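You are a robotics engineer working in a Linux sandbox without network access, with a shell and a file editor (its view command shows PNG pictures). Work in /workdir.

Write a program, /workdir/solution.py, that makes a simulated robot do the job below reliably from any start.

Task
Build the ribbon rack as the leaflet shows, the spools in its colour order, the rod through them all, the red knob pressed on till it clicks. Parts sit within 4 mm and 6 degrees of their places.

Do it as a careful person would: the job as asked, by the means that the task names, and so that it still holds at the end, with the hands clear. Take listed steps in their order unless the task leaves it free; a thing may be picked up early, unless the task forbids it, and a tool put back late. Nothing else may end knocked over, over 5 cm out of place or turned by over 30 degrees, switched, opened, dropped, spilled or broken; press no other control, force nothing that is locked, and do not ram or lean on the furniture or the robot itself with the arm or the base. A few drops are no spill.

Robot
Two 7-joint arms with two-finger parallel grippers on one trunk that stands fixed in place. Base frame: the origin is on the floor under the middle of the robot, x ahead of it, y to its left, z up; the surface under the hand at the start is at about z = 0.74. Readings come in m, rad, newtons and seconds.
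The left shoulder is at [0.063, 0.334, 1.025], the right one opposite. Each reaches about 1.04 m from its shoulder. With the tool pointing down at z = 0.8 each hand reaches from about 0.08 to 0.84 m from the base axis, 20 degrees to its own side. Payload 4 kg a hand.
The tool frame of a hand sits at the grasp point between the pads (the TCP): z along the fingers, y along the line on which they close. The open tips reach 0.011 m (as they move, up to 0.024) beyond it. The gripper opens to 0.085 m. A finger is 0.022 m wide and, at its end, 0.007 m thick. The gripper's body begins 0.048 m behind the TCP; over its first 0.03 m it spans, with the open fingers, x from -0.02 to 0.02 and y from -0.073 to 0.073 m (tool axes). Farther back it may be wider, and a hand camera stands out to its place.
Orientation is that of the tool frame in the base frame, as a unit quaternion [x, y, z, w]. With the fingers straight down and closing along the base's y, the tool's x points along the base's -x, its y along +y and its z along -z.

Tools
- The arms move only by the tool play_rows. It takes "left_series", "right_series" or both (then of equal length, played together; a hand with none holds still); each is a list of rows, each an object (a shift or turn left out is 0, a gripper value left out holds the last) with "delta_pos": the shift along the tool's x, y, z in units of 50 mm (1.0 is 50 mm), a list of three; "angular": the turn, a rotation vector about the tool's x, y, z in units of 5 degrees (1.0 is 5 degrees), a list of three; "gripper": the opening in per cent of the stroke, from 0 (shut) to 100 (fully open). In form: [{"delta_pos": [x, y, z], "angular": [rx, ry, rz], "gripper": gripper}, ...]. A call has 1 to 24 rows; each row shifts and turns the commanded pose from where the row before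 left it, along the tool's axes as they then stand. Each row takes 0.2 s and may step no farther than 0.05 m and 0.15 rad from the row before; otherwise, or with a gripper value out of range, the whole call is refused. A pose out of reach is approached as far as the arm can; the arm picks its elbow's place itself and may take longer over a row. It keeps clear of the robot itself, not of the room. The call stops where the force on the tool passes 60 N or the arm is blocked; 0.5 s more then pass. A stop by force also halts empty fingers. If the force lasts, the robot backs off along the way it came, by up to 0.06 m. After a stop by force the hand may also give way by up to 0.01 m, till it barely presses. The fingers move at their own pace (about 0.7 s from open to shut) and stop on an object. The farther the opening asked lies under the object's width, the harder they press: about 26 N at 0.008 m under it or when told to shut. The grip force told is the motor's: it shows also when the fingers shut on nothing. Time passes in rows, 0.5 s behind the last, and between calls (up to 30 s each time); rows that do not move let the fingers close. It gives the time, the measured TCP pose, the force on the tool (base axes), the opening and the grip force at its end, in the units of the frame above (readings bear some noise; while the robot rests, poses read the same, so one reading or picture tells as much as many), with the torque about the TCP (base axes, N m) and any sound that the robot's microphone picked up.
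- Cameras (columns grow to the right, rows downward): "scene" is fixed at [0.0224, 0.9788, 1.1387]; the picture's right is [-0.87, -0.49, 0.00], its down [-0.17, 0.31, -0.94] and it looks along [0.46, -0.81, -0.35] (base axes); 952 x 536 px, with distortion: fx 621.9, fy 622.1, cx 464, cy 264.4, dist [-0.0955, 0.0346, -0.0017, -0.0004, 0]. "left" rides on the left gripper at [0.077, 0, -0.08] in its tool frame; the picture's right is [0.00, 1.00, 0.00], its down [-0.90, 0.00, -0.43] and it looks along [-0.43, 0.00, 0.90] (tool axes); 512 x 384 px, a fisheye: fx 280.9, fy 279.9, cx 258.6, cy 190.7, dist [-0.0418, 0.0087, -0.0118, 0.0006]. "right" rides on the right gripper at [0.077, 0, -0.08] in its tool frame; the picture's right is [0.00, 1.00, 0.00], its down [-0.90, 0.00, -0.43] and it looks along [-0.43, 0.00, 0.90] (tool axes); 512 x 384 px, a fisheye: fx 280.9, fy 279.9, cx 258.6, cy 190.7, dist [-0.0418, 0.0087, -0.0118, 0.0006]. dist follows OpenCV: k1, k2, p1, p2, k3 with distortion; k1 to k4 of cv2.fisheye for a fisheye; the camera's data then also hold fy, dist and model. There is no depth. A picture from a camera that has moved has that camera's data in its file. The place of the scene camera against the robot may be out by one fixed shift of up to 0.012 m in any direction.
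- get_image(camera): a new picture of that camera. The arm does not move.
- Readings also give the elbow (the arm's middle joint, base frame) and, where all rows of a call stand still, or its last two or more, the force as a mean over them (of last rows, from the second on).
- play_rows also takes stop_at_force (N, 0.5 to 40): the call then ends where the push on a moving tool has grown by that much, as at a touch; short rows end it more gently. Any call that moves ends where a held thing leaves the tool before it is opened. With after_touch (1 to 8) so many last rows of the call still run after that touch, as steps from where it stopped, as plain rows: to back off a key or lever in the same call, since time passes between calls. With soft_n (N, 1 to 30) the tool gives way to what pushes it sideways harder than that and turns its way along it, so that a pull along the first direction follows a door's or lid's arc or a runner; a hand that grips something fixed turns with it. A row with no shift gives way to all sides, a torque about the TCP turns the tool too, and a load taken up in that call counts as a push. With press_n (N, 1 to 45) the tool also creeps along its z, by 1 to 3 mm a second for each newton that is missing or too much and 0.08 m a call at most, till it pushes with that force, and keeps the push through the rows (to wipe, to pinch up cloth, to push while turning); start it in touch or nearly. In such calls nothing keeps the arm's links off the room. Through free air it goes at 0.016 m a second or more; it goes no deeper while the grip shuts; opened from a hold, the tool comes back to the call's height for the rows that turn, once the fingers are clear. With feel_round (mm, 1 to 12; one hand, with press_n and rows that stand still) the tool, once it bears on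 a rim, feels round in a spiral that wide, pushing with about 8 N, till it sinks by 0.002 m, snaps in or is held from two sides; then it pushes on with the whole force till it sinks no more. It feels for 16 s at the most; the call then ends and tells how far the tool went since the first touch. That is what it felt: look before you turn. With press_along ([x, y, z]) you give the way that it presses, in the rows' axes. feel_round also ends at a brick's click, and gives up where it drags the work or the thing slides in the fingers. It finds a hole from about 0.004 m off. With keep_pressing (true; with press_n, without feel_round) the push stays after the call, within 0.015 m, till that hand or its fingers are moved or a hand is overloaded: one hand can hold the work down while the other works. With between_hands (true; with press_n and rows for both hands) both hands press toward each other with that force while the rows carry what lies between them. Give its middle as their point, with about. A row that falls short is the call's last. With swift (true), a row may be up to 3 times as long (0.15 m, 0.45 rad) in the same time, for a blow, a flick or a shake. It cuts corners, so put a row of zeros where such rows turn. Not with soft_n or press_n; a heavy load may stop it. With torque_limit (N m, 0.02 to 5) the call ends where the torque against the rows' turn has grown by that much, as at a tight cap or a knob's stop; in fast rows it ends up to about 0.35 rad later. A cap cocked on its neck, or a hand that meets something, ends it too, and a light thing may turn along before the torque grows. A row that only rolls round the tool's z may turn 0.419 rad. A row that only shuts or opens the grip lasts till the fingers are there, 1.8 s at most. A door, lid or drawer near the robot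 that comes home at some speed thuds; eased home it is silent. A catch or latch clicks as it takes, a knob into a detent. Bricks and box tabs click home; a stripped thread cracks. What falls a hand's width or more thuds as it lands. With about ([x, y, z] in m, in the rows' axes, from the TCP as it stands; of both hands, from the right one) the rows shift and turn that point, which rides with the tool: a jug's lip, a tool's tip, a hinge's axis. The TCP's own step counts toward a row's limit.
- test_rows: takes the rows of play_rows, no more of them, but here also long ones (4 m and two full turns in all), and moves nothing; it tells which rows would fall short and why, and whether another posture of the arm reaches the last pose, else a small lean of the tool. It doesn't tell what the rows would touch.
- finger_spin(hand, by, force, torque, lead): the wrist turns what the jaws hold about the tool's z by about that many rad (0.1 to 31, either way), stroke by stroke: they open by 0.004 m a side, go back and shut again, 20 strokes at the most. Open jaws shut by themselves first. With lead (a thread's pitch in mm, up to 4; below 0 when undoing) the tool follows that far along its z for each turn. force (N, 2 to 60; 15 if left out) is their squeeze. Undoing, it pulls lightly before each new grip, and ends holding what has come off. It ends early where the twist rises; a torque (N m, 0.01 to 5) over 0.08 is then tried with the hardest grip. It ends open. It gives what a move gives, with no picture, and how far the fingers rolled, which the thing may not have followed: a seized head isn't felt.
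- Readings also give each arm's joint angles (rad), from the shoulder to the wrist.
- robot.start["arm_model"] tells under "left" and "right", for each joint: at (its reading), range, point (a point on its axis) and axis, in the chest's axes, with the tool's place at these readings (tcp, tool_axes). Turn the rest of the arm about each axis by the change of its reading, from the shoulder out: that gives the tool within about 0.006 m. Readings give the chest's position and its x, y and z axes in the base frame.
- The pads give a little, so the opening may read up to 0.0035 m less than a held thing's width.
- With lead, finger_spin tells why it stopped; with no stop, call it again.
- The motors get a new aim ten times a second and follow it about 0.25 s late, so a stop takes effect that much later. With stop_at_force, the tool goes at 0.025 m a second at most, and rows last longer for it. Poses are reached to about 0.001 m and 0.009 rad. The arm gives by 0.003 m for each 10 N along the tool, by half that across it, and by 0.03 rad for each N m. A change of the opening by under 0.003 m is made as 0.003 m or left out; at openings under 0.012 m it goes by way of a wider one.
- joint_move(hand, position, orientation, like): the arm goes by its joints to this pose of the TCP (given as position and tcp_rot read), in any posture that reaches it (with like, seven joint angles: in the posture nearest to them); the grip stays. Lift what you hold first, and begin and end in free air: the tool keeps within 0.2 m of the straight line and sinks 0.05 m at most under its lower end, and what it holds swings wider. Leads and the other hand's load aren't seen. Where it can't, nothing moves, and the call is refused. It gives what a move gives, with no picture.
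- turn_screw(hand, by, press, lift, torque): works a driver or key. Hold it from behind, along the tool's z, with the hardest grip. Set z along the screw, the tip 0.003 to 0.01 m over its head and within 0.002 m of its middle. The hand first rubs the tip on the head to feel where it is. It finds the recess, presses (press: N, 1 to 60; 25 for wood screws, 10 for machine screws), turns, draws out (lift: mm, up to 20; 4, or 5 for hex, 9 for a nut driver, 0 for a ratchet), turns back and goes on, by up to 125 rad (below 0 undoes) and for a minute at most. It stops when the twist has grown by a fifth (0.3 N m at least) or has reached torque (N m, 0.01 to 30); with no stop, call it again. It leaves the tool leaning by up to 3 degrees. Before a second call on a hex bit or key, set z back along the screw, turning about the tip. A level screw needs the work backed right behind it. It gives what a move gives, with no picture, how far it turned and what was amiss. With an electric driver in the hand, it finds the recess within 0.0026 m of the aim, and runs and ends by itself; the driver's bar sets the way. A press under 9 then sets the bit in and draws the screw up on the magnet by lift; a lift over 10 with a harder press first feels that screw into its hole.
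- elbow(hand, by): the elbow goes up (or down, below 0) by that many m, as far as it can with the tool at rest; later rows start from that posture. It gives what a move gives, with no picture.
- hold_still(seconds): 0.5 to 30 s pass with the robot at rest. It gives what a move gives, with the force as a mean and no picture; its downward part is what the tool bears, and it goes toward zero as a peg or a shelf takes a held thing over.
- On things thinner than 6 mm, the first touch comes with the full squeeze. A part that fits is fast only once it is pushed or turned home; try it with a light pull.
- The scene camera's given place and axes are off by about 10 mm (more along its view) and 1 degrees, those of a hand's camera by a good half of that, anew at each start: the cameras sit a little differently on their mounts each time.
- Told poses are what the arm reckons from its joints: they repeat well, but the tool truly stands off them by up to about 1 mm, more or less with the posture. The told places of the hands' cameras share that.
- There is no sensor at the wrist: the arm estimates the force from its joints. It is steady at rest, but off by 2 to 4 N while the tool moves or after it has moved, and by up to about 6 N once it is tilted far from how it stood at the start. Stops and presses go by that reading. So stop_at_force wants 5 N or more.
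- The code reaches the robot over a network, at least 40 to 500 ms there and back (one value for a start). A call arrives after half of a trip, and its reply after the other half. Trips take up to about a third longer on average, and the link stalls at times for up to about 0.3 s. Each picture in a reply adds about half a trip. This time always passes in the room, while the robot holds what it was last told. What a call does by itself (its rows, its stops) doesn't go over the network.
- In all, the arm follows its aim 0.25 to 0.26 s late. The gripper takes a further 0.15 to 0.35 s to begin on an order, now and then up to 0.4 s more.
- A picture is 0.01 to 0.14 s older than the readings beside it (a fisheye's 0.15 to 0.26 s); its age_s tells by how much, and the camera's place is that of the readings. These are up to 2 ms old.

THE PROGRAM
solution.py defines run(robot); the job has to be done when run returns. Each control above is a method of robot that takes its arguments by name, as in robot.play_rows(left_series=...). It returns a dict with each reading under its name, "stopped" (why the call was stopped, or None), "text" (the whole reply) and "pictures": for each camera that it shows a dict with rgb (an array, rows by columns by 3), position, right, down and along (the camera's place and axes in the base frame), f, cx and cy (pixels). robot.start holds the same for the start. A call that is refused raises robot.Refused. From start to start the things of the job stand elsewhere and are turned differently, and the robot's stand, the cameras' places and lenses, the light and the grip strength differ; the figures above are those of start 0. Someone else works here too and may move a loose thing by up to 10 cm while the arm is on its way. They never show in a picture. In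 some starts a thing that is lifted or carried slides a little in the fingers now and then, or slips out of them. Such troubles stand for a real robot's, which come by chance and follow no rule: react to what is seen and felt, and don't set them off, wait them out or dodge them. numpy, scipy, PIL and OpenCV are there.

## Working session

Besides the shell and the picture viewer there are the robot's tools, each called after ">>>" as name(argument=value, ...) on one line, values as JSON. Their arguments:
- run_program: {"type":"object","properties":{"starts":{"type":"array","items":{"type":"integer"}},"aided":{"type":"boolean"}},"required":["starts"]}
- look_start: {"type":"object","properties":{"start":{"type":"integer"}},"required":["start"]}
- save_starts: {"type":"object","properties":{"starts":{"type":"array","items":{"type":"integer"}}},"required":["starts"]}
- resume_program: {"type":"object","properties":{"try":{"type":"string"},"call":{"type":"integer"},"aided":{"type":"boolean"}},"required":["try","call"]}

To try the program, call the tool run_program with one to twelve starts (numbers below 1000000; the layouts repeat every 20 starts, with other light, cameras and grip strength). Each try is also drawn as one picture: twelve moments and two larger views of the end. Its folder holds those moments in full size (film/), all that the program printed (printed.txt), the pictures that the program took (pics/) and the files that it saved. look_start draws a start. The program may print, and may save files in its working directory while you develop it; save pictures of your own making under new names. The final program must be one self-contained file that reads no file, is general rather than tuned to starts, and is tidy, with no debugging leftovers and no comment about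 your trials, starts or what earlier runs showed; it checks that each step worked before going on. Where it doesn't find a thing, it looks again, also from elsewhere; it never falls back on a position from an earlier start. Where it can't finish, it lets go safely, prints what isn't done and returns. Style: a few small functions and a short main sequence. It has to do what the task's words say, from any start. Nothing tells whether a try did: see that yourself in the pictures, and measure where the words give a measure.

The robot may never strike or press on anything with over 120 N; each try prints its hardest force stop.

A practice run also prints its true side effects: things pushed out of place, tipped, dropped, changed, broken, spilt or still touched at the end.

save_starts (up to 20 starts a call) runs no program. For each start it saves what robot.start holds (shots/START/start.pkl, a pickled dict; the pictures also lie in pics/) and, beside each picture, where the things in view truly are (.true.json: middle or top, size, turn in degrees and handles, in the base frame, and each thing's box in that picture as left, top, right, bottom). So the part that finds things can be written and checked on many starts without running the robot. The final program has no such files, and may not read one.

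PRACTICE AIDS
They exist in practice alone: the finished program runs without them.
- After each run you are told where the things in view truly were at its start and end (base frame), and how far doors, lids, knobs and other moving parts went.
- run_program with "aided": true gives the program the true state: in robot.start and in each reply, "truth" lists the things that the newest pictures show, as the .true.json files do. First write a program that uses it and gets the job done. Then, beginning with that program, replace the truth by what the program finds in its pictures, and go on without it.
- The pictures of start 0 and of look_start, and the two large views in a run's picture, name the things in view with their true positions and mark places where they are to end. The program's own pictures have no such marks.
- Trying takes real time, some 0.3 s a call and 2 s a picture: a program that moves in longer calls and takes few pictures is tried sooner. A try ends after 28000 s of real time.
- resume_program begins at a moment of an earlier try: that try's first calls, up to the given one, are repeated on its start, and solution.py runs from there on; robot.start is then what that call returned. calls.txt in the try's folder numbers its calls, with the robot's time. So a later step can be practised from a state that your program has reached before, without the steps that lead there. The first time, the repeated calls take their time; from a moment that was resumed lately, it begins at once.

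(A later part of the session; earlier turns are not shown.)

```bash
cd /workdir && cat src/a_geometry.py src/b_parts.py && cat t60.py && cat build.sh
```

```text
"""Builds the ribbon rack: ends, spools, guide bars, rod and knob, in the leaflet's order.

Lengths are in mm, angles in degrees, poses are 4x4 matrices in the robot's base frame.
In every part's own frame y runs along the rod (positive to the left) and z is up.
"""
import collections
import contextlib
import functools
import itertools
import re
import time

import cv2
import numpy as np
from scipy.ndimage import gaussian_filter1d
from scipy.optimize import minimize
from scipy.spatial import ConvexHull
from scipy.spatial.transform import Rotation

TABLE = 740.0
BOARD, DECK, CLEAR = TABLE + 4.5, TABLE + 14, TABLE + 100
UP = np.array([0.0, 0.0, 1.0])


# ---------------------------------------------------------------- poses

def shift(x=0.0, y=0.0, z=0.0):
    pose = np.eye(4)
    pose[:3, 3] = x, y, z
    return pose


def turn(x=0.0, y=0.0, z=0.0):
    pose = np.eye(4)
    pose[:3, :3] = cv2.Rodrigues(np.radians([x, y, z]))[0]
    return pose


def nudge(six):
    return shift(*six[:3]) @ turn(*six[3:6])


def nudged(pose, six):
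    """The pose shifted along the base's axes and turned about them, round its own origin."""
    return shift(*(pose[:3, 3] + six[:3])) @ turn(*six[3:6]) @ shift(*-pose[:3, 3]) @ pose


def between(a, b):
    return np.linalg.solve(a, b)


def offset(a, b):
    """Shift and rotation vector of pose b in the axes of pose a."""
    pose = between(a, b)
    return np.r_[pose[:3, 3], Rotation.from_matrix(pose[:3, :3]).as_rotvec(degrees=True)]


def carry(pose, points):
    return np.asarray(points, float) @ pose[:3, :3].T + pose[:3, 3]


def unit(vectors):
    return vectors / (np.linalg.norm(vectors, axis=-1, keepdims=True) + 1e-12)


def wrap(angle, period=360.0):
    return (angle + period / 2) % period - period / 2


def heading(pose):
    """How far the pose's y axis is turned from the base's, seen from above."""
    return np.degrees(np.arctan2(-pose[0, 1], pose[1, 1]))


def level(pose, period=360.0):
    return shift(*pose[:3, 3]) @ turn(z=wrap(heading(pose), period))


def pointing_down(position, yaw, lean=0.0):
    """Tool pose with its camera on the right (yaw 90), far (180) or left (270) side."""
    return shift(*position) @ turn(z=yaw) @ turn(y=180 - lean)


def stance(tool):
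    """A tool pose's tilt from straight down, as a rotation vector, and its yaw."""
    tilt = unit(np.cross(-UP, tool[:3, 2])) * np.degrees(np.arccos(np.clip(-tool[2, 2], -1, 1)))
    return tilt, heading(turn(*-tilt) @ tool)


def slant(tool):
    return np.linalg.norm(stance(tool)[0])


# ---------------------------------------------------------------- shapes

def box(xs, ys, zs):
    return np.array(list(itertools.product(xs, ys, zs)), float)


def plate(outline, half):
    return np.array([(x, y, z) for x, z in outline for y in (-half, half)], float)


def lathe(*rings, sides=24):
    angles = np.linspace(0, 2 * np.pi, sides, endpoint=False)
    return np.array([(r * np.cos(a), y, r * np.sin(a)) for y, r in rings for a in angles])


class Shape:
    """Convex solids in one colour, and maybe some of card, with points strung along their edges."""

    def __init__(self, colour, solids, card=(), spacing=2.0, floor=-np.inf):
        self.colour, self.solids = colour, [*solids, *card]
        self.colours = [colour] * len(solids) + ["card"] * len(card)
        self.corners, self.middles = np.vstack(self.solids), np.array([s.mean(axis=0) for s in self.solids])
        self.radius = np.linalg.norm(self.corners, axis=1).max()
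        self.planes, edges = [], []
        for solid in self.solids:
            hull = ConvexHull(solid)
            self.planes.append(np.unique(hull.equations.round(6), axis=0))
            for face, k in itertools.product(range(len(hull.simplices)), range(3)):
                other = hull.neighbors[face, k]
                one, two = hull.equations[[face, other], :3]
                if other > face and one @ two < 0.9999:
                    a, b = solid[np.delete(hull.simplices[face], k)]
                    count = max(1, int(np.linalg.norm(b - a) / spacing))
                    edges += [(a + (b - a) * (i + 0.5) / count, unit(b - a), one, two) for i in range(count)]
        self.points, self.tangents, *self.sides = np.array([e for e in edges if e[0][2] > floor]).transpose(1, 0, 2)

    def depths(self, pose, eye, rays):
        """How far each ray runs before it meets each of the solids."""
        eye, rays = (eye - pose[:3, 3]) @ pose[:3, :3], rays @ pose[:3, :3]
        depths = np.full((len(self.solids), len(rays)), np.inf)
        near = np.flatnonzero(eye @ eye - (rays @ eye) ** 2 < self.radius ** 2)
        for depth, planes in zip(depths, self.planes) if len(near) else ():
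            slope = rays[near] @ planes[:, :3].T + 1e-12
            reach = -(planes[:, :3] @ eye + planes[:, 3]) / slope
            enter = np.where(slope < 0, reach, 0).max(axis=1)
            depth[near] = np.where(enter < np.where(slope > 0, reach, np.inf).min(axis=1), enter, np.inf)
        return depths

    def gap(self, pose, points):
        """About how far each point lies outside the shape."""
        points = (points - pose[:3, 3]) @ pose[:3, :3]
        return np.min([(points @ p[:, :3].T + p[:, 3]).max(axis=1) for p in self.planes], axis=0)


def clearance(shape, pose, other, other_pose):
    """About how near two shapes come to each other."""
    near = shape.gap(pose, other_pose[None, :3, 3])[0] - other.radius
    if near > 5:
        return near
    return min(shape.gap(pose, carry(other_pose, other.points[::3])).min(),
               other.gap(other_pose, carry(pose, shape.points)).min())


# ---------------------------------------------------------------- the kit and the gripper

def mirrored(solids, axes):
    return solids + [solid * axes for solid in solids]


BASE = Shape("wood", [box((-62, 62), (-112, 112), (-14, 0)), box((-25, 25), (-88, 88), (0, 15))], spacing=3, floor=-1)
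END = Shape("wood", [plate([(-37, -26), (37, -26), (37, 4), (26, 30), (13, 38), (-13, 38), (-26, 30), (-37, 4)], 5),
                     box((-20, 20), (-5, 5), (-38, -20)), box((-58, 58), (-5, 5), (-26, -8))]
            + mirrored([box((30, 46), (-5, 5), (-20, 4)), box((52, 58), (-5, 5), (-20, 4))], (-1, 1, 1)))
BAR = Shape("walnut", [box((-2.5, 2.5), (-106, 106), (-1, 11)), box((-2.5, 2.5), (-90, 90), (-11, -1))], spacing=1.5)
ROD = Shape("wood", [lathe((-121, 2.7), (-116.5, 5.5), (100, 5.5)), lathe((97, 13), (119, 13), (121, 11))])
KNOB = Shape("red", [lathe((-12, 9.5), (-8.5, 13), (12, 13))], spacing=1.5)
ORDER = ("pink", "orange", "yellow", "green", "blue", "purple")
SPOOLS = {colour: Shape(colour, [lathe((-10.9, 28.4), (10.9, 28.4), sides=48)],
                        mirrored([lathe((10.9, 29.15), (12, 29.15), sides=48)], (1, -1, 1)), 1.8) for colour in ORDER}
LEAFLET = Shape("card", [plate([(175, -14), (280, 250), (380, -14)], 220)], spacing=20)
SPARE = Shape("card", [lathe((-12, 29), (12, 29), sides=48)], spacing=1.8)
LENS, WRIST = (77, 0, -80), (0, 0, -310)


def fingertip(width):
    """How far the fingertips reach beyond the TCP at this opening."""
    return np.sqrt(57.15 ** 2 - (width / 2 - 5.2) ** 2) - 33.1


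@functools.lru_cache(maxsize=None)
def gripper(width):
    tip, y = fingertip(width), width / 2
    pad = box((-10.6, 10.6), (y, y + 7), (tip - 37, tip))
    back = np.vstack([box((-7, 11.5), (y + 2, y + 8), (tip - 37, tip - 1)), box((7,), (y + 12,), (tip - 2,)),
                      box((-8, 9), (y + 17,), (tip - 38,))])
    link = np.vstack([box((-20.5, 20.5), (y + 1, y + 14), (tip - 38,)), box((-14, 14), (y + 32,), (tip - 45,)),
                      box((-21, 21), (6, 70), (-80,))])
    return Shape("black", mirrored([pad, back, link], (1, -1, 1)), spacing=6)


@functools.lru_cache(maxsize=None)
def whole_hand(width):
    wrist = carry(turn(x=90), lathe((-200, 42), (-78, 42), sides=12))
    palm, camera = box((-20, 20), (-38, 38), (-80, -48)), box((30, 98), (-22, 22), (-115, -70))
    return Shape("black", gripper(width).solids + [wrist, palm, camera], spacing=6)


Grasp = collections.namedtuple("Grasp", "pose width")


def pinch(point, yaw, width, depth, lean=0.0):
    """A grasp from above whose fingertips reach this far past the point."""
    return Grasp(pointing_down(point, yaw, lean) @ shift(z=depth - fingertip(width)), width)


def across(points, width, depth, facing=0, rolls=(0,)):
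    """Grasps from either face, with one finger on the top edge and one on the bottom edge."""
    return [Grasp(shift(*point) @ turn(z=facing) @ turn(x=side + roll) @ pinch((0, 0, 0), yaw, width, depth, lean).pose, width)
            for point, side, roll, yaw, lean in itertools.product(points, (90, -90), rolls, (0, 180), (0, -20, 20))]


# twins: turns that leave a part as it is; rests: how it can lie; holder: what it is stored in;
# holds: grasps in which it can be fitted; lifts: grasps for when it has fallen over.
Kind = collections.namedtuple("Kind", "round twins rests holder holds lifts")
UPRIGHT, ABOUT_FACE = np.eye(4), turn(z=180)
ROLLS = [turn(y=angle) for angle in range(0, 360, 15)]
KINDS = {
    "end": Kind(False, [UPRIGHT, ABOUT_FACE], [UPRIGHT, turn(x=-90)], box((-26, 26), (-11, 11), (-39.5, -26)),
                [pinch((0, 0, 38), 180, 10, 33)],
                across([(49, 0, -11)], 30, 8, 0, (0, -15, 15)) + [pinch((x, 0, 4), 180, 10, 20) for x in (-56, 56)]),
    "spool": Kind(True, ROLLS + [ABOUT_FACE], [UPRIGHT, turn(x=90)], box((-24, 24), (-13, 13), (-30.5, -22)),
                  [pinch((0, 0, 0), 270, 58, 17, lean) for lean in (0, -10, -20, -30)],
                  across([(0, 0, 0)], 58, 7) + [pinch((0, 0, 29), 180, 24, 22)]),
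    "bar": Kind(False, [UPRIGHT, ABOUT_FACE], [UPRIGHT, turn(y=-90)], box((-7, 7), (-95, 95), (-12.5, -3)),
                [pinch((0, 16, 11), 270, 5, 14)], across([(0, y, 0) for y in (-88, -70, -45, 72, 88)], 22, 6, 90, (0, -15, 15))),
    "rod": Kind(True, [UPRIGHT], [UPRIGHT], box((-8, 8), (-80, 80), (-19.5, -15)),
                [pinch((0, 113, 0), 270, 26, 10, 20)], [pinch((0, 25, 0), yaw, 11, 7) for yaw in (90, 270)]),
    "knob": Kind(True, ROLLS, [UPRIGHT, turn(x=90), turn(x=-90)], box((-14, 14), (-8, 8), (-20.5, -10)),
                 [pinch((0, -3, 0), 270, 26, 4.5, lean) for lean in (-5, -20)], across([(0, 0, 0)], 26, 3)),
}
from t51 import *
R=Run('029_start72')
for p in (22,28,31,34,37):
    b=bench_at(R,p); e=b.ends[0]; e.last=shift(480,40,835); views=[R.v(i) for i in range(p-2,p+1)]
    spot=toolpose(R.S[p-1][2],R.S[p][0])[:3,3]-(60,0,0)
    core.log=lambda *a: print('  ',a[2:4],a[4],a[5][:3,3]) if 'cand' in a[0] and p==22 else None
    identify(b,e,views,spot); print(p,spot,None if e.pose is None else (e.pose[:3,3],e.pose[:3,1]))
core.log=lambda *a: print('  ',*a[:5]) if 'calib' in a[0] or 'cand' in a[0] else None
R=Run('029_start74'); R.C={}
for p0 in (0,6):
    b=Bench(FR(R.S[0][2])); it=iter(range(p0,p0+6)); h=b.right
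    h.look=lambda: R.v(next(it)); h.move=h.travel=lambda *a:None; b.park=lambda *a:None
    try: calibrate(b,h); print(b.base[:3,3])
    except Trouble as e: print(e)
ims=[]
for p in (0,1,5):
    v=R.v(p); im=np.zeros((384,512,3),np.uint8)
    for c,bgr in dict(card=(120,120,120),wood=(90,170,220),walnut=(30,50,110),red=(0,0,255),pink=(200,150,255),orange=(0,130,255),yellow=(0,255,255),green=(0,200,0),blue=(255,80,0),purple=(200,0,150)).items(): im[v.mask(c)>0]=bgr
    ims+=[np.uint8(v.rgb.clip(0,255))[...,::-1],im]
mont(ims[::2]+ims[1::2],3,'v/m.png',1)
cd /workdir; cat src/[a-z]_*.py > core.py; echo "def log(*a): pass" >> core.py
[ "$1" = dev ] && cat src/[a-z]_*.py $2 dev.py > solution.py
[ "$1" = final ] && cat src/[a-z]_*.py | grep -v '^ *log(' > solution.py
exit 0
```

```bash
cd /workdir && cat src/d_hand.py src/e_task.py
```

```text
# ---------------------------------------------------------------- moving

class Trouble(Exception):
    """A step did not turn out as it should."""


class Hand:
    """One arm with its gripper and camera."""

    def __init__(self, robot, side, readings):
        self.robot, self.side, self.readings = robot, side, readings
        self.sign = 1 if side == "left" else -1
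        self.shoulder = np.array([62.0, 334.0 * self.sign, 1025.0])
        self.correction, self.casts = np.eye(4), []
        self.vantages = itertools.cycle([(0, 290), (0, 100), (-100, 190), (60, 190)])
        self.aim = self.pose
        self.load, self.heard_click = None, False

    @property
    def pose(self):
        pose = shift(*1000 * np.asarray(self.readings[self.side + "_position"]))
        pose[:3, :3] = Rotation.from_quat(self.readings[self.side + "_tcp_rot"]).as_matrix()
        return pose

    @property
    def position(self):
        return self.pose[:3, 3]

    @property
    def width(self):
        return 1000 * self.readings[self.side + "_grip_width"]

    @property
    def force(self):
        return np.asarray(self.readings[self.side + "_contact_force"])

    def span(self, tool):
        """How far from the shoulder the wrist would be with the tool at this pose."""
        return np.linalg.norm(carry(tool, WRIST) - self.shoulder)

    def bearing(self, tool):
        return np.degrees(np.arctan2(*(tool[:3, 3] - self.shoulder)[1::-1]))

    def twist(self, tool):
        """About how far the wrist would be turned from the middle of its range."""
        return wrap(stance(tool)[1] - self.bearing(tool) - 180)

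    def reaches(self, tool):
        return 250 < self.span(tool) < 720 and abs(self.twist(tool)) < 158

    def eased(self, tool):
        """The pose, leant as far as it takes for the arm to reach it with ease."""
        across = unit(np.cross(tool[:3, 3] - self.shoulder, UP))
        for _ in range(20):
            excess = self.span(tool) - np.clip(self.span(tool), 290, 700)
            tool = nudged(tool, np.r_[0, 0, 0, 2 * across * np.sign(excess)])
        return tool

    def look(self):
        """Takes a picture. Pictures lag behind the readings, so the arm is given time to come to rest."""
        time.sleep(0.4)
        picture = self.robot.get_image(camera=self.side)["pictures"][self.side]
        self.casts.append(colour_cast(picture))
        return View(picture, np.median(self.casts, axis=0), self.correction, self.pose, self.width)

    def look_from(self, tool):
        self.travel(self.eased(tool))
        return self.look()

    def call(self, control, **arguments):
        try:
            self.readings.update(control(**arguments))
        except self.robot.Refused as refusal:
            self.aim = self.pose
            raise Trouble(str(refusal)) from refusal

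    def play(self, poses, opening=None, **options):
        """Goes through the poses, one to a row. Returns whether a touch that was asked for stopped it."""
        for first in range(0, len(poses), 24):
            rows = []
            for pose in poses[first:first + 24]:
                step, self.aim = offset(self.aim, pose).round(5), pose
                rows.append({"delta_pos": (step[:3] / 50).tolist(), "angular": (step[3:] / 5).tolist()})
            if opening is not None:
                rows[0]["gripper"] = float(np.clip(opening / 0.85, 0, 100))
            self.call(self.robot.play_rows, **{self.side + "_series": rows}, **options)
            self.heard_click = bool(re.search("heard:.*(snap|click)", self.readings["text"]))
            stop = self.readings["stopped"] or ""
            if stop or "press_n" in options:
                self.aim = self.pose if "measured one" in stop else shift(*self.position - self.aim[:3, 3]) @ self.aim
            if self.load and (self.width < self.load.grasp.width - 3.5 or "left the tool" in stop):
                self.load.lose(self.pose @ self.load.grip)
                self.grip(self.load.grasp.width + 4)
                raise Trouble("it slipped out of the fingers")
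            if stop and not options:
                raise Trouble(stop)
            if stop:
                return True
        return False

    def grip(self, opening):
        self.load = None
        self.play([self.aim], opening)

    def slide(self, by, pace=30.0, **options):
        """Shifts the tool without turning it, which keeps its orientation exactly."""
        count = max(1, int(np.ceil(np.linalg.norm(by) / pace)))
        return self.play([shift(*np.asarray(by) * (i + 1) / count) @ self.aim for i in range(count)], **options)

    def feel(self, by, force=7.0):
        """Shifts the tool slowly till it touches something."""
        return self.slide(by, 2.5 if np.linalg.norm(by) < 40 else 5.0, stop_at_force=force)

    def settle(self, position, within=0.3):
        for slack in np.linspace(1, 2, 6):
            miss = position - self.position
            if np.linalg.norm(miss) < slack * within:
                return
            self.slide(miss * (1 if np.linalg.norm(miss) > 1 else 0.7), 15)
            if np.linalg.norm(position - self.position) > 4:
                raise Trouble(f"the {self.side} hand is held up")

    def move(self, target, opening=None):
        """Goes straight to a pose. The wrist turns the way that keeps it clear of its stops."""
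        for _ in range(3):
            astray = np.linalg.norm(offset(self.aim, self.pose)[3:]) > 1.5
            self.aim = self.pose if astray else shift(*self.position - self.aim[:3, 3]) @ self.aim
            start, end = (np.r_[t[:3, 3], stance(t)[0], self.bearing(t) + 180 + self.twist(t)] for t in (self.aim, target))
            way, tilt, spin = map(np.linalg.norm, np.split(end - start, [3, 6]))
            steps = np.linspace(start, end, int(max(way / (25 if self.load else 40), (tilt + spin) / 8)) + 2)[1:]
            self.play([shift(*s[:3]) @ turn(*s[3:6]) @ pointing_down((0, 0, 0), s[6]) for s in steps], opening)
            miss = offset(target, self.pose)
            if np.linalg.norm(miss[:3]) < 3 and np.linalg.norm(miss[3:]) < 2:
                return
        raise Trouble(f"the {self.side} hand did not get where it should")

    def cruising(self, tool):
        """The pose, raised till the hand and its load clear everything on the table."""
        under = carry(tool @ self.load.grip, self.load.shape.corners) if self.load else carry(tool, [(0, 0, 24)])
        return shift(z=max(0, CLEAR - min(under[:, 2].min(), carry(tool, whole_hand(85).corners)[:, 2].min()))) @ tool

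    def rise(self):
        height = self.cruising(self.pose)[2, 3] - self.position[2]
        if height > 3:
            self.slide(height * UP, 20)

    def tuck(self):
        """Raises the elbow if it has swung out to the side, where it could meet a wall."""
        outward = self.sign * unit(np.cross(UP, carry(self.pose, WRIST) - self.shoulder))
        if (1000 * np.asarray(self.readings[self.side + "_elbow"]) - self.shoulder) @ outward > 50:
            self.call(self.robot.elbow, hand=self.side, by=0.2)

    def travel(self, target):
        """Goes over everything on the table to this pose, or to a point above it. Empty fingers open."""
        if np.linalg.norm(offset(self.cruising(target), self.pose)) > 3 or not self.load and self.width < 80:
            self.rise()
            if not self.load:
                self.tuck()
            self.move(self.cruising(target), None if self.load else 85)

    def align(self, target, within):
        """Goes to a pose, and comes at it anew till it is turned right to within these angles about x, y and z."""
        self.move(target)
        for slack in np.linspace(1, 2, 12):
            miss = offset(target, self.pose)
            if np.all(abs(target[:3, :3] @ miss[3:]) < slack * np.asarray(within)):
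                return
            self.aim = target @ nudge(0.3 * miss)
            self.play([target @ turn(z=1.5), target])

    def close_on(self, target, width):
        """Feels its way in along the fingers and closes them. Returns how far short of the target it stayed."""
        along, opening = target[:3, 2], self.width
        self.settle(target[:3, 3] - 42 * along, 0.5)
        if self.feel(target[:3, 3] - self.position):
            self.slide((fingertip(opening) - fingertip(width) - 1.5) * along)
        short = (target[:3, 3] - self.position) @ along
        if short < 10:
            self.grip(0)
        log('gripped', self.side, self.width, offset(target, self.pose))
        if not -2 < self.width - width < 2.5:
            self.grip(opening)
            self.slide(-60 * along, 15)
            raise Trouble("the fingers did not close on it")
        return short

    def let_go(self):
        self.grip(self.width + 8)
        self.slide(-60 * self.aim[:3, 2], 15)

    def unwind(self, tool):
        """Goes to a pose in free air, in the posture that is farthest from the joints' stops."""
        self.call(self.robot.joint_move, hand=self.side, position=(tool[:3, 3] / 1000).tolist(),
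                  orientation=Rotation.from_matrix(tool[:3, :3]).as_quat().tolist(), like=[0, 0.35, 0, 1.45, 0, 1.4, 0])
        self.aim = self.pose


# ---------------------------------------------------------------- knowing where things are

FLAT = (5, 5, 0.03, 0.03, 0.03, 4)


class Part:
    def __init__(self, name, shape, hand, place):
        self.name, self.shape, self.hand, self.place = name, shape, hand, place
        self.kind = KINDS[name.split()[-1]]
        self.pose = self.last = self.grasp = self.grip = None
        self.holder, self.misses, self.done = [], [], False

    def lose(self, last):
        self.pose, self.last, self.done = None, last, False


class Bench:
    """The two hands, the base and the parts."""

    def __init__(self, robot):
        readings = dict(robot.start)
        self.hands = self.right, self.left = right, left = Hand(robot, "right", readings), Hand(robot, "left", readings)
        self.base = self.first_base = shift(490, 80, DECK)
        self.ends = [Part(f"{side} end", END, left, shift(0, y, 26)) for side, y in (("right", -96), ("left", 96))]
        spools = [Part(f"{colour} spool", SPOOLS[colour], right, shift(0, 72.5 - 29 * i, 29.5)) for i, colour in enumerate(ORDER)]
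        self.bars = [Part(f"{side} bar", BAR, left, shift(x, 0, 19)) for side, x in (("far", 49), ("near", -49))]
        self.rod, self.knob = Part("rod", ROD, left, shift(0, 4, 29.5)), Part("knob", KNOB, right, shift(0, -115, 29.5))
        self.parts = self.ends + spools + self.bars + [self.rod, self.knob]
        self.kit = self.parts + [Part("spare spool", SPARE, right, None)]

    def to_do(self):
        return [part for part in self.parts if not part.done]

    def other(self, hand):
        return self.right if hand is self.left else self.left

    def nearer(self, spot):
        return self.left if spot[1] > self.base[1, 3] else self.right

    def bearer(self, part):
        return next((hand for hand in self.hands if hand.load is part), None)

    def where(self, part):
        if self.bearer(part):
            return self.bearer(part).pose @ part.grip
        return self.base @ part.place if part.done else part.pose

    def astray(self, part):
        """How far the part is from its place, in the rack's axes."""
        return offset(self.base @ part.place, self.where(part))

    def things(self, *but):
        things = [(p.shape, self.where(p)) for p in self.kit if p not in but and p.pose is not None]
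        things += [(gripper(round(hand.width)), hand.pose) for hand in self.hands if hand.load]
        return things + ([] if BASE in but else [(BASE, self.base)])

    def unthread(self, hand):
        """Draws a rod or knob that the hand holds on the rack's axis clear along it."""
        if hand.load in (self.rod, self.knob):
            x, y, z = self.astray(hand.load)[:3]
            way = (240 if hand.load is self.rod else 30) - hand.sign * y
            if np.hypot(x, z) < 10 and way > 0:
                hand.slide(way * hand.sign * self.base[:3, 1], 8)

    def park(self, hand, *work):
        """Takes a hand out of the way of the rack, of the other hand and of the place where that is to work."""
        self.unthread(hand)
        y = max(hand.sign * spot[1] for spot in (self.base[:3, 3], self.other(hand).position, *work))
        hand.travel(hand.eased(pointing_down((490, hand.sign * (round(y, -1) + 300), TABLE + 250), 180)))


def scout(bench, hand):
    """A picture from high up, each time from another place."""
    x, y = next(hand.vantages)
    return hand.look_from(bench.first_base @ pointing_down((x, y * hand.sign, 300), 180))


def spot_base(bench, view):
    """Where the base roughly is, by one picture."""
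    pose, _ = search([view], bench.first_base[:3, 3], BASE, [UPRIGHT], bench.things(BASE, *(p for p in bench.parts if p.done)))
    if pose is None:
        raise Trouble("the base is nowhere to be seen")
    sight = pose[:3, 3] - view.camera[:3, 3]
    return level(shift(*sight * (DECK - pose[2, 3]) / sight[2]) @ pose, 180)


def calibrate(bench, hand):
    """Finds the base, and from several pictures of it how the hand's camera really sits."""
    views = [scout(bench, hand)]
    bench.base = base = spot_base(bench, views[0])
    bench.park(bench.other(hand))
    for yaw, x, y, z in ((180, 0, -70 * hand.sign, 170), (110, -20, -30, 150), (180, -60, 50 * hand.sign, 75), (270, 40, 0, 130), (270, -60, 40, 150)):
        hand.move(hand.eased(pointing_down(base[:3, 3] + (x, y, z), yaw)))
        views.append(hand.look())

    def model(x):
        return [(v, shift(*x[12 + 3 * i:15 + 3 * i]) @ v.told @ nudge(x), BASE, nudged(base, x[6:]), v.gripper)
                for i, v in enumerate(views)]

    x, matched, expected = fit(model, [6, 6, 6, 0.7, 0.7, 0.7, 9, 9, 0.05, 0.05, 0.05, 3] + [0.3] * 3 * len(views),
                               (25, 20, 12, 6, 3, 2, 2))
    log('calib', hand.side, x[:6], matched, expected - matched, nudged(base, x[6:]))
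    bench.park(hand)
    if np.any(matched < 0.7 * expected):
        raise Trouble("the pictures of the base do not agree")
    hand.correction, bench.base = nudge(x), level(nudged(base, x[6:]))


def sight_base(bench, view):
    """Finds the base anew. Returns how far it has moved."""
    before = bench.base
    pose, share, _ = refine([view], BASE, before, bench.things(BASE), FLAT, (12, 6, 3, 2, 2))
    log('base', share, _, offset(before, pose)[[0, 1, 5]], pose)
    if share < 0.8:
        bench.base = spot_base(bench, view)
        for reaches in ((25, 20, 12, 6), (12, 6, 3, 2, 2)):
            bench.base, again, _ = refine([view], BASE, bench.base, bench.things(BASE), FLAT, reaches)
        log('TROUBLE? base again', again, _, bench.base)
        pose, share = (bench.base, again) if again > share + 0.05 else (pose, share)
    bench.base = level(pose)
    if share < 0.6:
        raise Trouble("the base cannot be made out")
    return np.linalg.norm((pose - before)[:3, 3])


def still_there(bench, part, views):
    """False if the pictures show that the part is not where it should be."""
    there, around = bench.where(part), bench.things(part) + part.holder
    _, share, in_sight = refine(views, part.shape, there, around, (1, 1, 0.3, 1, 1, 1), (3, 2))
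    beside, better, _ = refine(views, part.shape, there, around, (5,) * 6, (12, 8, 4, 2))
    way = np.linalg.norm(carry(beside, part.shape.middles) - carry(there, part.shape.middles), axis=1).max()
    log('   check', part.name, len(views), share, in_sight, better, way, offset(there, beside))
    return in_sight < 40 or share > 0.25 and (better < share + 0.08 or way < 6)


def identify(bench, part, views, spot):
    """Sets the part's pose if the pictures show it, and notes whether it is in its holder or in its place."""
    if part in bench.ends and near(bench.base, spot):
        part.pose = search_by_shading(views, bench.base)
        if part.pose is not None:
            return
    guesses = [part.last] + [bench.base @ shift(0, y, 40) for y in range(-100, 101, 10)]
    pose, share = search(views, spot, part.shape, part.kind.rests, bench.things(), guesses)
    if part is bench.knob and share:
        pose, share = lay_flat(views, pose, share, bench.things())
    log('identify', part.name, share, pose, None if pose is None else pose[:3, 1])
    if share < 0.5 or LEAFLET.gap(bench.first_base, pose[None, :3, 3]) < -10:
        return
    if part.kind.round:
        pose = pose @ turn(y=np.degrees(np.arctan2(pose[2, 0], pose[2, 2])))
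    sunk = BOARD - part.kind.holder[:, 2].min() - pose[2, 3]
    if abs(pose[2, 1]) < 0.15 and abs(sunk) < 15:
        holder, stored = Shape("grey", [part.kind.holder]), shift(z=sunk) @ level(pose)
        for _ in range(2):
            stored, as_stored, _ = refine(views, part.shape, stored, bench.things() + [(holder, stored)], FLAT, (5, 2))
        log('   stored?', as_stored, stored)
        if as_stored > share - 0.15:
            pose, part.holder = level(stored), [(holder, stored)]
    part.pose = pose
    if part in bench.parts[:-1]:
        misses = np.array([offset(bench.base @ part.place, pose @ twin) for twin in part.kind.twins])
        part.done = np.all(np.linalg.norm(misses.reshape(-1, 2, 3), axis=2) < (3.5, 5), axis=1).any()


def near(pose, spot):
    return np.linalg.norm(pose[:2, 3] - spot[:2]) < 180


def survey(bench, spot, sought):
    """Looks at a spot on the table from three sides, and takes note of what is and is not there."""
    hand = bench.nearer(spot)
    bench.park(bench.other(hand), spot - (0, 60 * hand.sign, 0))
    views = []
    for x, y, z, lean in ((-35, -120, 190, 0), (60, 20, 190, 0), (-35, 170, 160, 15)):
        y = np.clip(spot[1] + hand.sign * y, bench.first_base[1, 3] - 480, bench.first_base[1, 3] + 480)
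        views.append(hand.look_from(pointing_down((spot[0] + x, y, TABLE + z), 180) @ turn(x=-hand.sign * lean)))
    loose = [part for part in bench.kit if not part.done and not bench.bearer(part)]
    for part in loose:
        if part.pose is not None and near(part.pose, spot) and not still_there(bench, part, views):
            log('TROUBLE? moved', part.name, 'TRUTH')
            part.lose(part.pose)
    for part in loose:
        if part.pose is None and (part is sought or near(part.last, spot)):
            identify(bench, part, views, spot)


def find(bench, part):
    """Looks for the part where it was last, then farther and farther off."""
    last = part.last[:3, 3]
    spots = [bench.base[:3, 3] + (x, y, 0) for x in (-110, 50) for y in (-420, -210, 0, 210, 420)]
    for spot in sorted([last] + spots, key=lambda spot: np.linalg.norm(spot - last)):
        survey(bench, spot, part)
        if part.pose is not None and not near(part.pose, spot):
            part.lose(part.pose)
            survey(bench, part.last[:3, 3], part)
        if part.pose is not None:
            return
    raise Trouble("it is nowhere to be seen")


def find_bore(bench, knob):
    """Looks closely at one face of the knob to tell which way its bore points."""
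    hand = bench.nearer(knob.pose[:3, 3])
    bench.park(bench.other(hand), knob.pose[:3, 3])

    def awkward(tool):
        line_of_sight = np.linspace(knob.pose[:3, 3], carry(tool, LENS), 40)
        blocked = any(shape.gap(pose, line_of_sight).min() < 3 for shape, pose in bench.things(knob))
        return abs(hand.twist(tool)) + 130 * blocked

    lookouts = [pointing_down(knob.pose[:3, 3], heading(knob.pose) + yaw, 20) @ shift(z=-110) for yaw in (90, 270)]
    view = hand.look_from(min(lookouts, key=awkward))
    pose = refine([view], KNOB, knob.pose, bench.things(knob), FLAT, (6, 3, 2))[0]
    face = 12 * np.sign(between(pose, view.camera)[1, 3])
    middle, rim = (sample(view.hsv, view.pixels(carry(pose, lathe((face, r))))[None])[..., 2].mean() for r in (2.5, 9))
    log('bore', face, middle / rim, pose, pose[:3, 1])
    if (middle < 0.72 * rim) != (face > 0):
        knob.pose = knob.pose @ ABOUT_FACE


def overlook(bench, hand):
    return hand.look_from(bench.base @ pointing_down((-50, 95 * hand.sign, 150), 180))


def inspect(bench, hand):
    """Checks where the rack stands, and that what has been fitted sits in its place."""
    bench.park(bench.other(hand))
    for _ in range(3):
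        views = [overlook(bench, hand)]
        try:
            if sight_base(bench, views[0]) < 5:
                break
        except Trouble:
            sight_base(bench, scout(bench, hand))
    loose = [part for part in (bench.bars if bench.rod.done else bench.parts) if part.done]
    for x in (-70, 70):
        loose = [part for part in loose if not still_there(bench, part, views)]
        if not loose:
            return
        log('TROUBLE? doubt', [part.name for part in loose])
        views.append(hand.look_from(bench.base @ pointing_down((x, 0, 150), 270)))
    for part in loose:
        if not still_there(bench, part, views):
            log('TROUBLE? unseated', part.name, 'TRUTH')
            part.lose(bench.where(part))
```

```bash
cd /workdir && cat src/f_fetch.py src/g_steps.py; cat dev.py
```

```text
# ---------------------------------------------------------------- getting hold of a part

def offering(hand, roll=60):
    """The pose in which a hand holds a part out for the other one."""
    return shift(430, 30, TABLE + 180) @ turn(x=-roll * hand.sign) @ pointing_down((0, 0, 0), 180)


def ready(hand, part, grasp):
    return hand is part.hand and any(grasp is hold for hold in part.kind.holds)


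def can_offer(hand, part, grasp):
    return hand is not part.hand and (offering(hand) @ np.linalg.inv(grasp.pose))[2, 2] > 0.7


def strain(hand, tool, width, slack, obstacles):
    """How awkward it is for the hand to close its fingers by this slack at this pose."""
    if slant(tool) > 50 or not hand.reaches(tool) or not hand.reaches(hand.cruising(tool @ shift(z=-75))):
        return np.inf
    shape, pose = whole_hand(width + slack), tool @ shift(z=fingertip(width) - fingertip(width + slack) - 3)
    room = [clearance(shape, pose, *thing) for thing in obstacles] + [carry(pose, shape.corners)[:, 2].min() - TABLE]
    return slant(tool) + abs(hand.twist(tool)) / 20 + 6 * np.clip(3 - np.array(room), 0, 25).sum()


def choose_grasp(bench, part):
    """The easiest way to take the part: ready to fit, else to be handed over, else to be laid down elsewhere."""
    obstacles = bench.things(part) + [(LEAFLET, bench.first_base)] + [holder for other in bench.kit for holder in other.holder]
    helper, options = bench.bearer(part), []
    if helper:
        obstacles.append((whole_hand(round(helper.width)), helper.pose))
    for hand, grasp in itertools.product(bench.hands, part.kind.holds + part.kind.lifts):
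        if ready(hand, part, grasp):
            detour = min(70, strain(hand, bench.base @ part.place @ grasp.pose, grasp.width, 0, []))
        else:
            detour = np.inf if helper else 80 if can_offer(hand, part, grasp) else 130
        for twin, slack in itertools.product(part.kind.twins, (16, 7)) if detour < np.inf else ():
            tool = part.pose @ twin @ grasp.pose
            cost = detour - slack + abs(grasp.pose[1, 3]) / 10 + strain(hand, tool, grasp.width, slack, obstacles)
            cost += 25 * sum(np.linalg.norm(offset(tool, miss)) < 15 for miss in part.misses)
            options.append((cost, hand, part.pose @ twin, grasp, slack))
    cost, hand, part.pose, grasp, slack = min(options, key=lambda option: option[0])
    log('grasp', part.name, cost, hand.side, ready(hand, part, grasp), slack, *stance(part.pose @ grasp.pose), grasp.pose[:3, 3])
    if cost == np.inf:
        part.lose(part.pose)
        raise Trouble("it is out of reach")
    return hand, grasp, slack


def sight(bench, hand, part):
    """Corrects the part's pose by one more picture, unless that shows too little of it."""
    pose, share, in_sight = refine([hand.look()], part.shape, part.pose, bench.things(part) + part.holder, FLAT, (12, 8, 5, 3, 2))
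    log('pick', part.name, share, in_sight, offset(part.pose, pose)[[0, 1, 2, 5]], pose)
    if in_sight < 50 or share < 0.5 and bench.bearer(part):
        return
    if share < 0.5:
        part.lose(part.pose)
        raise Trouble("it is not where it was")
    part.pose = pose


def take(bench, part):
    """Takes the part from where it lies, or from the other hand."""
    helper = bench.bearer(part)
    hand, grasp, slack = choose_grasp(bench, part)
    if not helper:
        bench.park(bench.other(hand), part.pose[:3, 3])
    hand.travel(part.pose @ grasp.pose @ shift(z=-75))
    sight(bench, hand, part)
    tool = part.pose @ grasp.pose
    hand.move(tool @ shift(z=-45), grasp.width + slack)
    try:
        sight(bench, hand, part)
        short = hand.close_on(part.pose @ grasp.pose, grasp.width)
    except Trouble:
        part.misses += [tool, tool @ ABOUT_FACE]
        part.lose(part.last if part.pose is None else part.pose)
        hand.slide(-30 * hand.aim[:3, 2])
        raise
    if helper:
        helper.let_go()
        bench.park(helper)
    hand.load, part.grasp, part.grip = part, grasp, shift(z=short) @ np.linalg.inv(grasp.pose)
    if short > 5:
        part.lose(part.pose)


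def offer(bench, hand):
    """Turns the held part upright for the other hand."""
    part = hand.load
    bench.park(part.hand, offering(hand)[:3, 3])
    hand.travel(offering(hand, 0))
    for roll in (30, 45, 60):
        hand.tuck()
        hand.move(offering(hand, roll))
    part.pose = bench.where(part)


def lay_down(bench, hand):
    """Sets the held part on the table in front of the rack, where both hands reach it."""
    part = hand.load
    for each in (bench.other(hand), hand):
        bench.park(each)
    poses = [shift(*bench.base[:2, 3] - (140, 0), TABLE - carry(rest, part.shape.corners)[:, 2].min()) @ rest @ twin
             for rest in part.kind.rests for twin in part.kind.twins]
    tool = min((pose @ np.linalg.inv(part.grip) for pose in poses), key=lambda t: slant(t) + abs(hand.twist(t)) / 10)
    hand.travel(tool)
    hand.feel(tool[:3, 3] - hand.position)
    part.lose(bench.where(part))
    hand.let_go()


def fetch(bench, part):
    """Gets the part into the hand that is to fit it, held the right way."""
    for _ in range(6):
        hand = bench.bearer(part)
        if not hand:
            if part.pose is None:
                find(bench, part)
            if part is bench.knob:
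                find_bore(bench, part)
            take(bench, part)
        elif part.pose is not None and ready(hand, part, part.grasp):
            return
        elif part.pose is not None and can_offer(hand, part, part.grasp):
            offer(bench, hand)
            take(bench, part)
        else:
            lay_down(bench, hand)
    raise Trouble("it cannot be taken the right way")


# ---------------------------------------------------------------- the steps

def tool_for(bench, part, away):
    return bench.base @ shift(*away) @ part.place @ np.linalg.inv(part.grip)


def convey(bench, part, away):
    """Carries the held part to so far from its place."""
    bench.park(bench.other(part.hand))
    bench.unthread(part.hand)
    part.hand.travel(tool_for(bench, part, away))
    part.hand.move(tool_for(bench, part, away))


def measure(bench, part, *lookouts):
    """Finds how the part sits in the fingers. Returns where the rack stands in the same pictures."""
    hand, helper = part.hand, bench.other(part.hand)
    views = [helper.look_from(bench.base @ lookout) for lookout in lookouts] + [hand.look()]
    ends = [end for end in bench.ends if end.done]
    around, tool, count, fits = bench.things(part, BASE, *ends), hand.pose, len(views), []
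    spread = [3, 0.6, 3, 0.3, 4, 1, *FLAT] + [0.7, 0.7, 0.5] * len(lookouts) + [0, 0, 0]

    def model(grip, x):
        base = nudged(bench.base, x[6:])
        pieces = [(part.shape, tool @ nudge(x) @ grip), (BASE, base)] + [(END, base @ end.place) for end in ends]
        return [(view, shift(*x[12 + 3 * k:15 + 3 * k]) @ view.camera, *piece, pieces[:i] + pieces[i + 1:] + around + view.gripper)
                for i, piece in enumerate(pieces) for k, view in enumerate(views)]

    for slid, swung in itertools.product((0, 10, 20, 28), (0, -10, 10)):
        grip = shift(z=slid) @ turn(y=swung) @ part.grip
        x, matched, expected = fit(functools.partial(model, grip), spread, (12, 8, 5, 3, 2, 2))
        share = matched[:count].sum() / max(expected[:count].sum(), 20) - 0.1 * bool(fits)
        fits.append((share, nudge(x) @ grip, x[6:12], matched[count:].sum() > 0.5 * expected[count:].sum() - 20))
        log('measure' if len(fits) == 1 else '   hang', part.name, x[:6], x[[6, 7, 11]], matched, expected, offset(part.grasp.pose @ fits[-1][1], np.eye(4)))
        if share > 0.65:
            break
    share, grip, moved, base_seen = max(fits, key=lambda found: found[0])
    if share < 0.45:
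        part.lose(bench.where(part))
        raise Trouble("it has shifted in the fingers")
    part.grip = grip
    if not base_seen or np.linalg.norm(moved[:3]) > 5:
        raise Trouble("the base is not where it was")
    return level(nudged(bench.base, moved))


def bring(bench, part, away, point=(0, 0, 0)):
    """Shifts the held part till this point of it lies so far from its place."""
    hand = part.hand
    hand.settle(hand.position + carry(bench.base @ shift(*away) @ part.place, point) - carry(bench.where(part), point))


def lower(bench, part, clear, seated):
    """Lowers the part into its place by feel, lining it up once more at the height where it just clears the rack."""
    hand = part.hand
    if hand.feel((clear - bench.astray(part)[2]) * UP):
        raise Trouble("it touched too early")
    bring(bench, part, (0, 0, clear))
    hand.feel(-(clear + 3) * UP)
    log('down', part.name, bench.astray(part))
    for aside in (1.7, -3.4):
        if bench.astray(part)[2] <= seated:
            break
        if part in bench.ends:
            hand.play([hand.aim] * 2, press_n=8, feel_round=3)
        else:
            hand.slide(3 * UP + aside * bench.base[:3, 1])
            hand.feel(-(bench.astray(part)[2] + 3) * UP)
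        log('felt round', part.name, bench.astray(part))
    if bench.astray(part)[2] > seated:
        raise Trouble("it did not go in")
    part.done = True
    hand.let_go()


def seat_end(bench, end):
    convey(bench, end, (0, 150 - end.place[1, 3], 45))
    bench.base = measure(bench, end, pointing_down((-20, -50, 150), 180))
    bench.park(bench.right, (bench.base @ end.place)[:3, 3])
    end.hand.move(tool_for(bench, end, (0, 0, 55)))
    end.hand.align(tool_for(bench, end, (-22, 0, 40)), (0.4, 0.4, 0.3))
    if sight_base(bench, end.hand.look()) > 3:
        raise Trouble("the base is not where it was")
    bring(bench, end, (0, 0, 40))
    lower(bench, end, clear=16, seated=7.5)


def seat_spool(bench, spool):
    convey(bench, spool, (0, 0, 70))
    measure(bench, spool)
    spool.hand.align(tool_for(bench, spool, (0, 0, 70)), (1, 1, 1))
    lower(bench, spool, clear=25, seated=6)


def seat_bar(bench, bar):
    convey(bench, bar, (0, 0, 65))
    bench.base = measure(bench, bar, pointing_down((70, -170, 150), 180), pointing_down((-20, -170, 150), 180))
    bar.hand.align(tool_for(bench, bar, (0, 0, 45)), (0.3, 1, 0.15))
    lower(bench, bar, clear=26, seated=3.5)


def thread_rod(bench, rod):
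    """Pushes the rod through in stages, while the other hand watches that the rack is not dragged along."""
    hand = rod.hand
    convey(bench, rod, (0, 250, 20))
    bench.base = measure(bench, rod, pointing_down((75, 70, 110), 160), pointing_down((-50, 70, 120), 160))
    view = overlook(bench, bench.right)
    hand.align(tool_for(bench, rod, (0, 240, 0)), (0.2, 2, 0.2))
    bring(bench, rod, (0, 224, 0), (0, -121, 0))
    start, axes = hand.position, bench.base[:3, :3]
    sight_base(bench, view)
    for y in (204, 180, 150, 120, 90, 60, 35, 14, 0):
        hand.feel(start + axes @ (0, y - 224, 1.5 - y / 150) - hand.position)
        log('rod', bool(hand.readings['stopped']), bench.astray(rod))
        if sight_base(bench, bench.right.look()) > 5 or bench.astray(rod)[1] > y + 4:
            raise Trouble("it does not go through")
    rod.done = True
    hand.let_go()


def squeeze(bench, anchor, step):
    """Moves the knob one step along the rod, whose head is held where it is. Returns the force between the hands."""
    along = bench.base[:3, 1]
    bench.right.slide(step * along)
    bench.left.slide((anchor - bench.left.position) @ along * along)
    return (bench.left.force - bench.right.force) @ along / 2


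def snap_on(bench, knob):
    """Presses the knob on till it clicks, and tries it with a light pull."""
    bench.base = measure(bench, knob)
    knob.hand.align(tool_for(bench, knob, (0, -30, 0)), (1, 1, 1))
    bring(bench, knob, (0, -22, 0), (0, 12, 0))
    anchor, clicked, force = bench.left.position, False, 0
    knob.hand.feel(21 * bench.base[:3, 1])
    for _ in range(25):
        depth = bench.astray(knob)[1]
        if clicked or depth > 8 or force > (32 if depth > -7 else 11):
            break
        force = squeeze(bench, anchor, 2)
        clicked = any(hand.heard_click for hand in bench.hands)
    log('pressed', clicked, force, bench.astray(knob), bench.where(knob))
    for _ in range(25):
        force = squeeze(bench, anchor, -3)
        log('   pull', force, bench.astray(knob)[1], (bench.left.position - anchor)[1])
        if bench.astray(knob)[1] < -17:
            break
        if clicked and force < -5:
            return squeeze(bench, anchor, 3)
    knob.lose(bench.where(knob))
    raise Trouble("it did not click on")


def press_knob(bench, knob):
    convey(bench, knob, (0, -32, 0))
    head = tool_for(bench, bench.rod, (0, 0, 0))
    bench.left.travel(head @ shift(z=-75))
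    bench.left.move(head @ shift(z=-45), 42)
    bench.left.close_on(head, bench.rod.grasp.width)
    try:
        snap_on(bench, knob)
    finally:
        bench.left.let_go()
    knob.done = True
    knob.hand.let_go()


STEPS = {"end": seat_end, "spool": seat_spool, "bar": seat_bar, "rod": thread_rod, "knob": press_knob}


def fit_part(bench, part):
    inspect(bench, bench.other(part.hand) if part.hand.load else part.hand)
    if part.pose is None and not bench.bearer(part):
        find(bench, part)
    if part in bench.to_do()[:1] or bench.bearer(part):
        fetch(bench, part)
        STEPS[part.name.split()[-1]](bench, part)
        inspect(bench, part.hand)


def persist(step, *arguments, tries=8):
    for left in reversed(range(tries)):
        try:
            return step(*arguments)
        except Trouble as trouble:
            log('TROUBLE', step.__name__, getattr(arguments[-1], 'name', ''), trouble, 'TRUTH')
            if not left:
                raise


def prepare(bench):
    for hand in bench.hands:
        persist(hand.unwind, bench.first_base @ pointing_down((0, 290 * hand.sign, 300), 180))
    for hand in bench.hands:
        persist(calibrate, bench, hand)
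    bench.first_base = shift(*bench.base[:3, 3])
    for part in bench.kit:
        part.last = shift(-35, 300 * part.hand.sign) @ bench.base


def clear_hands(bench):
    for hand in bench.hands:
        if hand.load:
            lay_down(bench, hand)
        bench.park(hand)


def run(robot):
    bench = Bench(robot)
    try:
        prepare(bench)
        for _ in range(2 * len(bench.parts)):
            if bench.to_do():
                persist(fit_part, bench, bench.to_do()[0])
    except Trouble as trouble:
        print("Stopped:", trouble)
    with contextlib.suppress(Trouble):
        persist(clear_hands, bench)
    if bench.to_do():
        print("Not fitted:", ", ".join(part.name for part in bench.to_do()))
    log('VERDICT', *[hand.look() and '' for hand in bench.hands])


# ---- DEV ONLY
import pickle as _pk, traceback as _tb
_S = {'truth': [], 'n': 0, 'shots': [], 'last': {}, 'f': None, 'first': [], 'heard': []}
def _fmt(a):
    if isinstance(a, np.ndarray) and a.shape == (4, 4):
        s = '<%.1f %.1f %.1f h%.2f>' % (*a[:3, 3], heading(a))
        T = [t for t in _S['truth'] if 'board' not in t['name']]
        if T:
            t = min(T, key=lambda t: np.linalg.norm(np.array(t['centre']) * 1000 - a[:3, 3]))
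            s += '{%s %s y%s t%s}' % (t['name'][:9], [round(c * 1000) for c in t['centre']], t['yaw'], t['tilt'])
        return s
    if isinstance(a, np.ndarray): return '[' + ' '.join('%g' % v for v in np.round(a.astype(float), 2).ravel()) + ']'
    if isinstance(a, (float, np.floating)): return '%.2f' % a
    return str(a)
def _short(t): return '%s %s y%s t%s' % (t['name'].replace('ribbon ', '')[:11], [round(c * 1000) for c in t['centre']], t['yaw'], t['tilt'])
def _changes():
    """things that are neither where first seen nor on the rack"""
    out = []
    for t in _S['truth']:
        if not any(f['name'] == t['name'] and np.linalg.norm(np.subtract(f['centre'], t['centre'])) < 0.006 for f in _S['first']):
            if 'base' in t['name'] or not _err(t) < 3.5: out.append(_short(t))
    return '; '.join(out)
def _err(t):
    b = _S.get('base')
    if b is None: return 999
    B = shift(*np.array(b['centre'][:2]) * 1000, 754) @ turn(z=wrap(b['yaw'] + 90, 180))
    p = carry(np.linalg.inv(B), np.array(t['centre']) * 1000); n = t['name']
    G = {'rack end': [(0, 96, 26), (0, -96, 26)], 'guide bar': [(49, 0, 19), (-49, 0, 19)], 'spool rod': [(0, 4.5, 29.5)], 'red end knob': [(0, -114.5, 29.5)]}
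    G.update({c + ' ribbon spool': [(0, 72.5 - 29 * i, 29.5)] for i, c in enumerate(ORDER)})
    return min([np.linalg.norm(p - g) for g in G.get(n, [])] + [999])
def log(*a):
    a = ['|' + _changes() if isinstance(x, str) and x == 'TRUTH' else x for x in a]
    if isinstance(a[0], str) and a[0] == 'VERDICT':
        a += [_S['last']['clock'], _S['heard']] + ['%s:%.1f' % (t['name'][:3], _err(t)) for t in _S['truth'] if _err(t) < 999] + ['|' + _changes()]
    _S['f'].write('#%d p%d ' % (_S['n'], len(_S['shots']) - 1) + ' '.join(_fmt(x) for x in a) + '\n'); _S['f'].flush()
def _note(r):
    if r.get('truth'):
        _S['truth'] = r['truth']; known = {f['name'] for f in _S['first']}
        _S['first'] += [t for t in r['truth'] if t['name'] not in known]
        _S['base'] = next((t for t in r['truth'] if 'base' in t['name']), _S.get('base'))
class _Proxy:
    def __init__(s, r):
        s.r = r; s.start = r.start; s.Refused = r.Refused; _S['last'].update(r.start); s.c = open('trace.txt', 'w'); _note(r.start)
    def __getattr__(s, name):
        def call(**k):
            r = getattr(s.r, name)(**k); _S['n'] += 1
            _note(r)
            _S['heard'] += [l[7:] + str(_S['n']) for l in r['text'].split('\n') if l.startswith('heard')]
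            if name == 'get_image':
                _S['shots'].append((k['camera'], r, dict(_S['last'], pictures=None, arm_model=None)))
                s.c.write('%d picture p%d %s\n' % (_S['n'], len(_S['shots']) - 1, k['camera']))
            else:
                _S['last'].update(r); h = k.get('hand') or ('left' if 'left_series' in k else 'right')
                extra = [l for l in r['text'].split('\n') if not l.startswith(('clock', 'left_', 'right_', 'chest', 'left joints', 'right joints'))]
                s.c.write('%d t%s %s %s %s F%s w%s %s %s\n' % (_S['n'], r['clock'], h[0], _fmt(np.array(r[h + '_position']) * 1000), r[h + '_tcp_rot'], r[h + '_contact_force'], r[h + '_grip_width'], {a: b for a, b in k.items() if 'series' not in a} or '', extra or ''))
            s.c.flush(); return r
        return call
_run = run
def run(robot):
    _S['f'] = open('log.txt', 'w')
    try: _run(_Proxy(robot))
    except Exception: log(_tb.format_exc()); print('CRASH')
    finally: _pk.dump(_S['shots'], open('shots.pkl', 'wb'))
```

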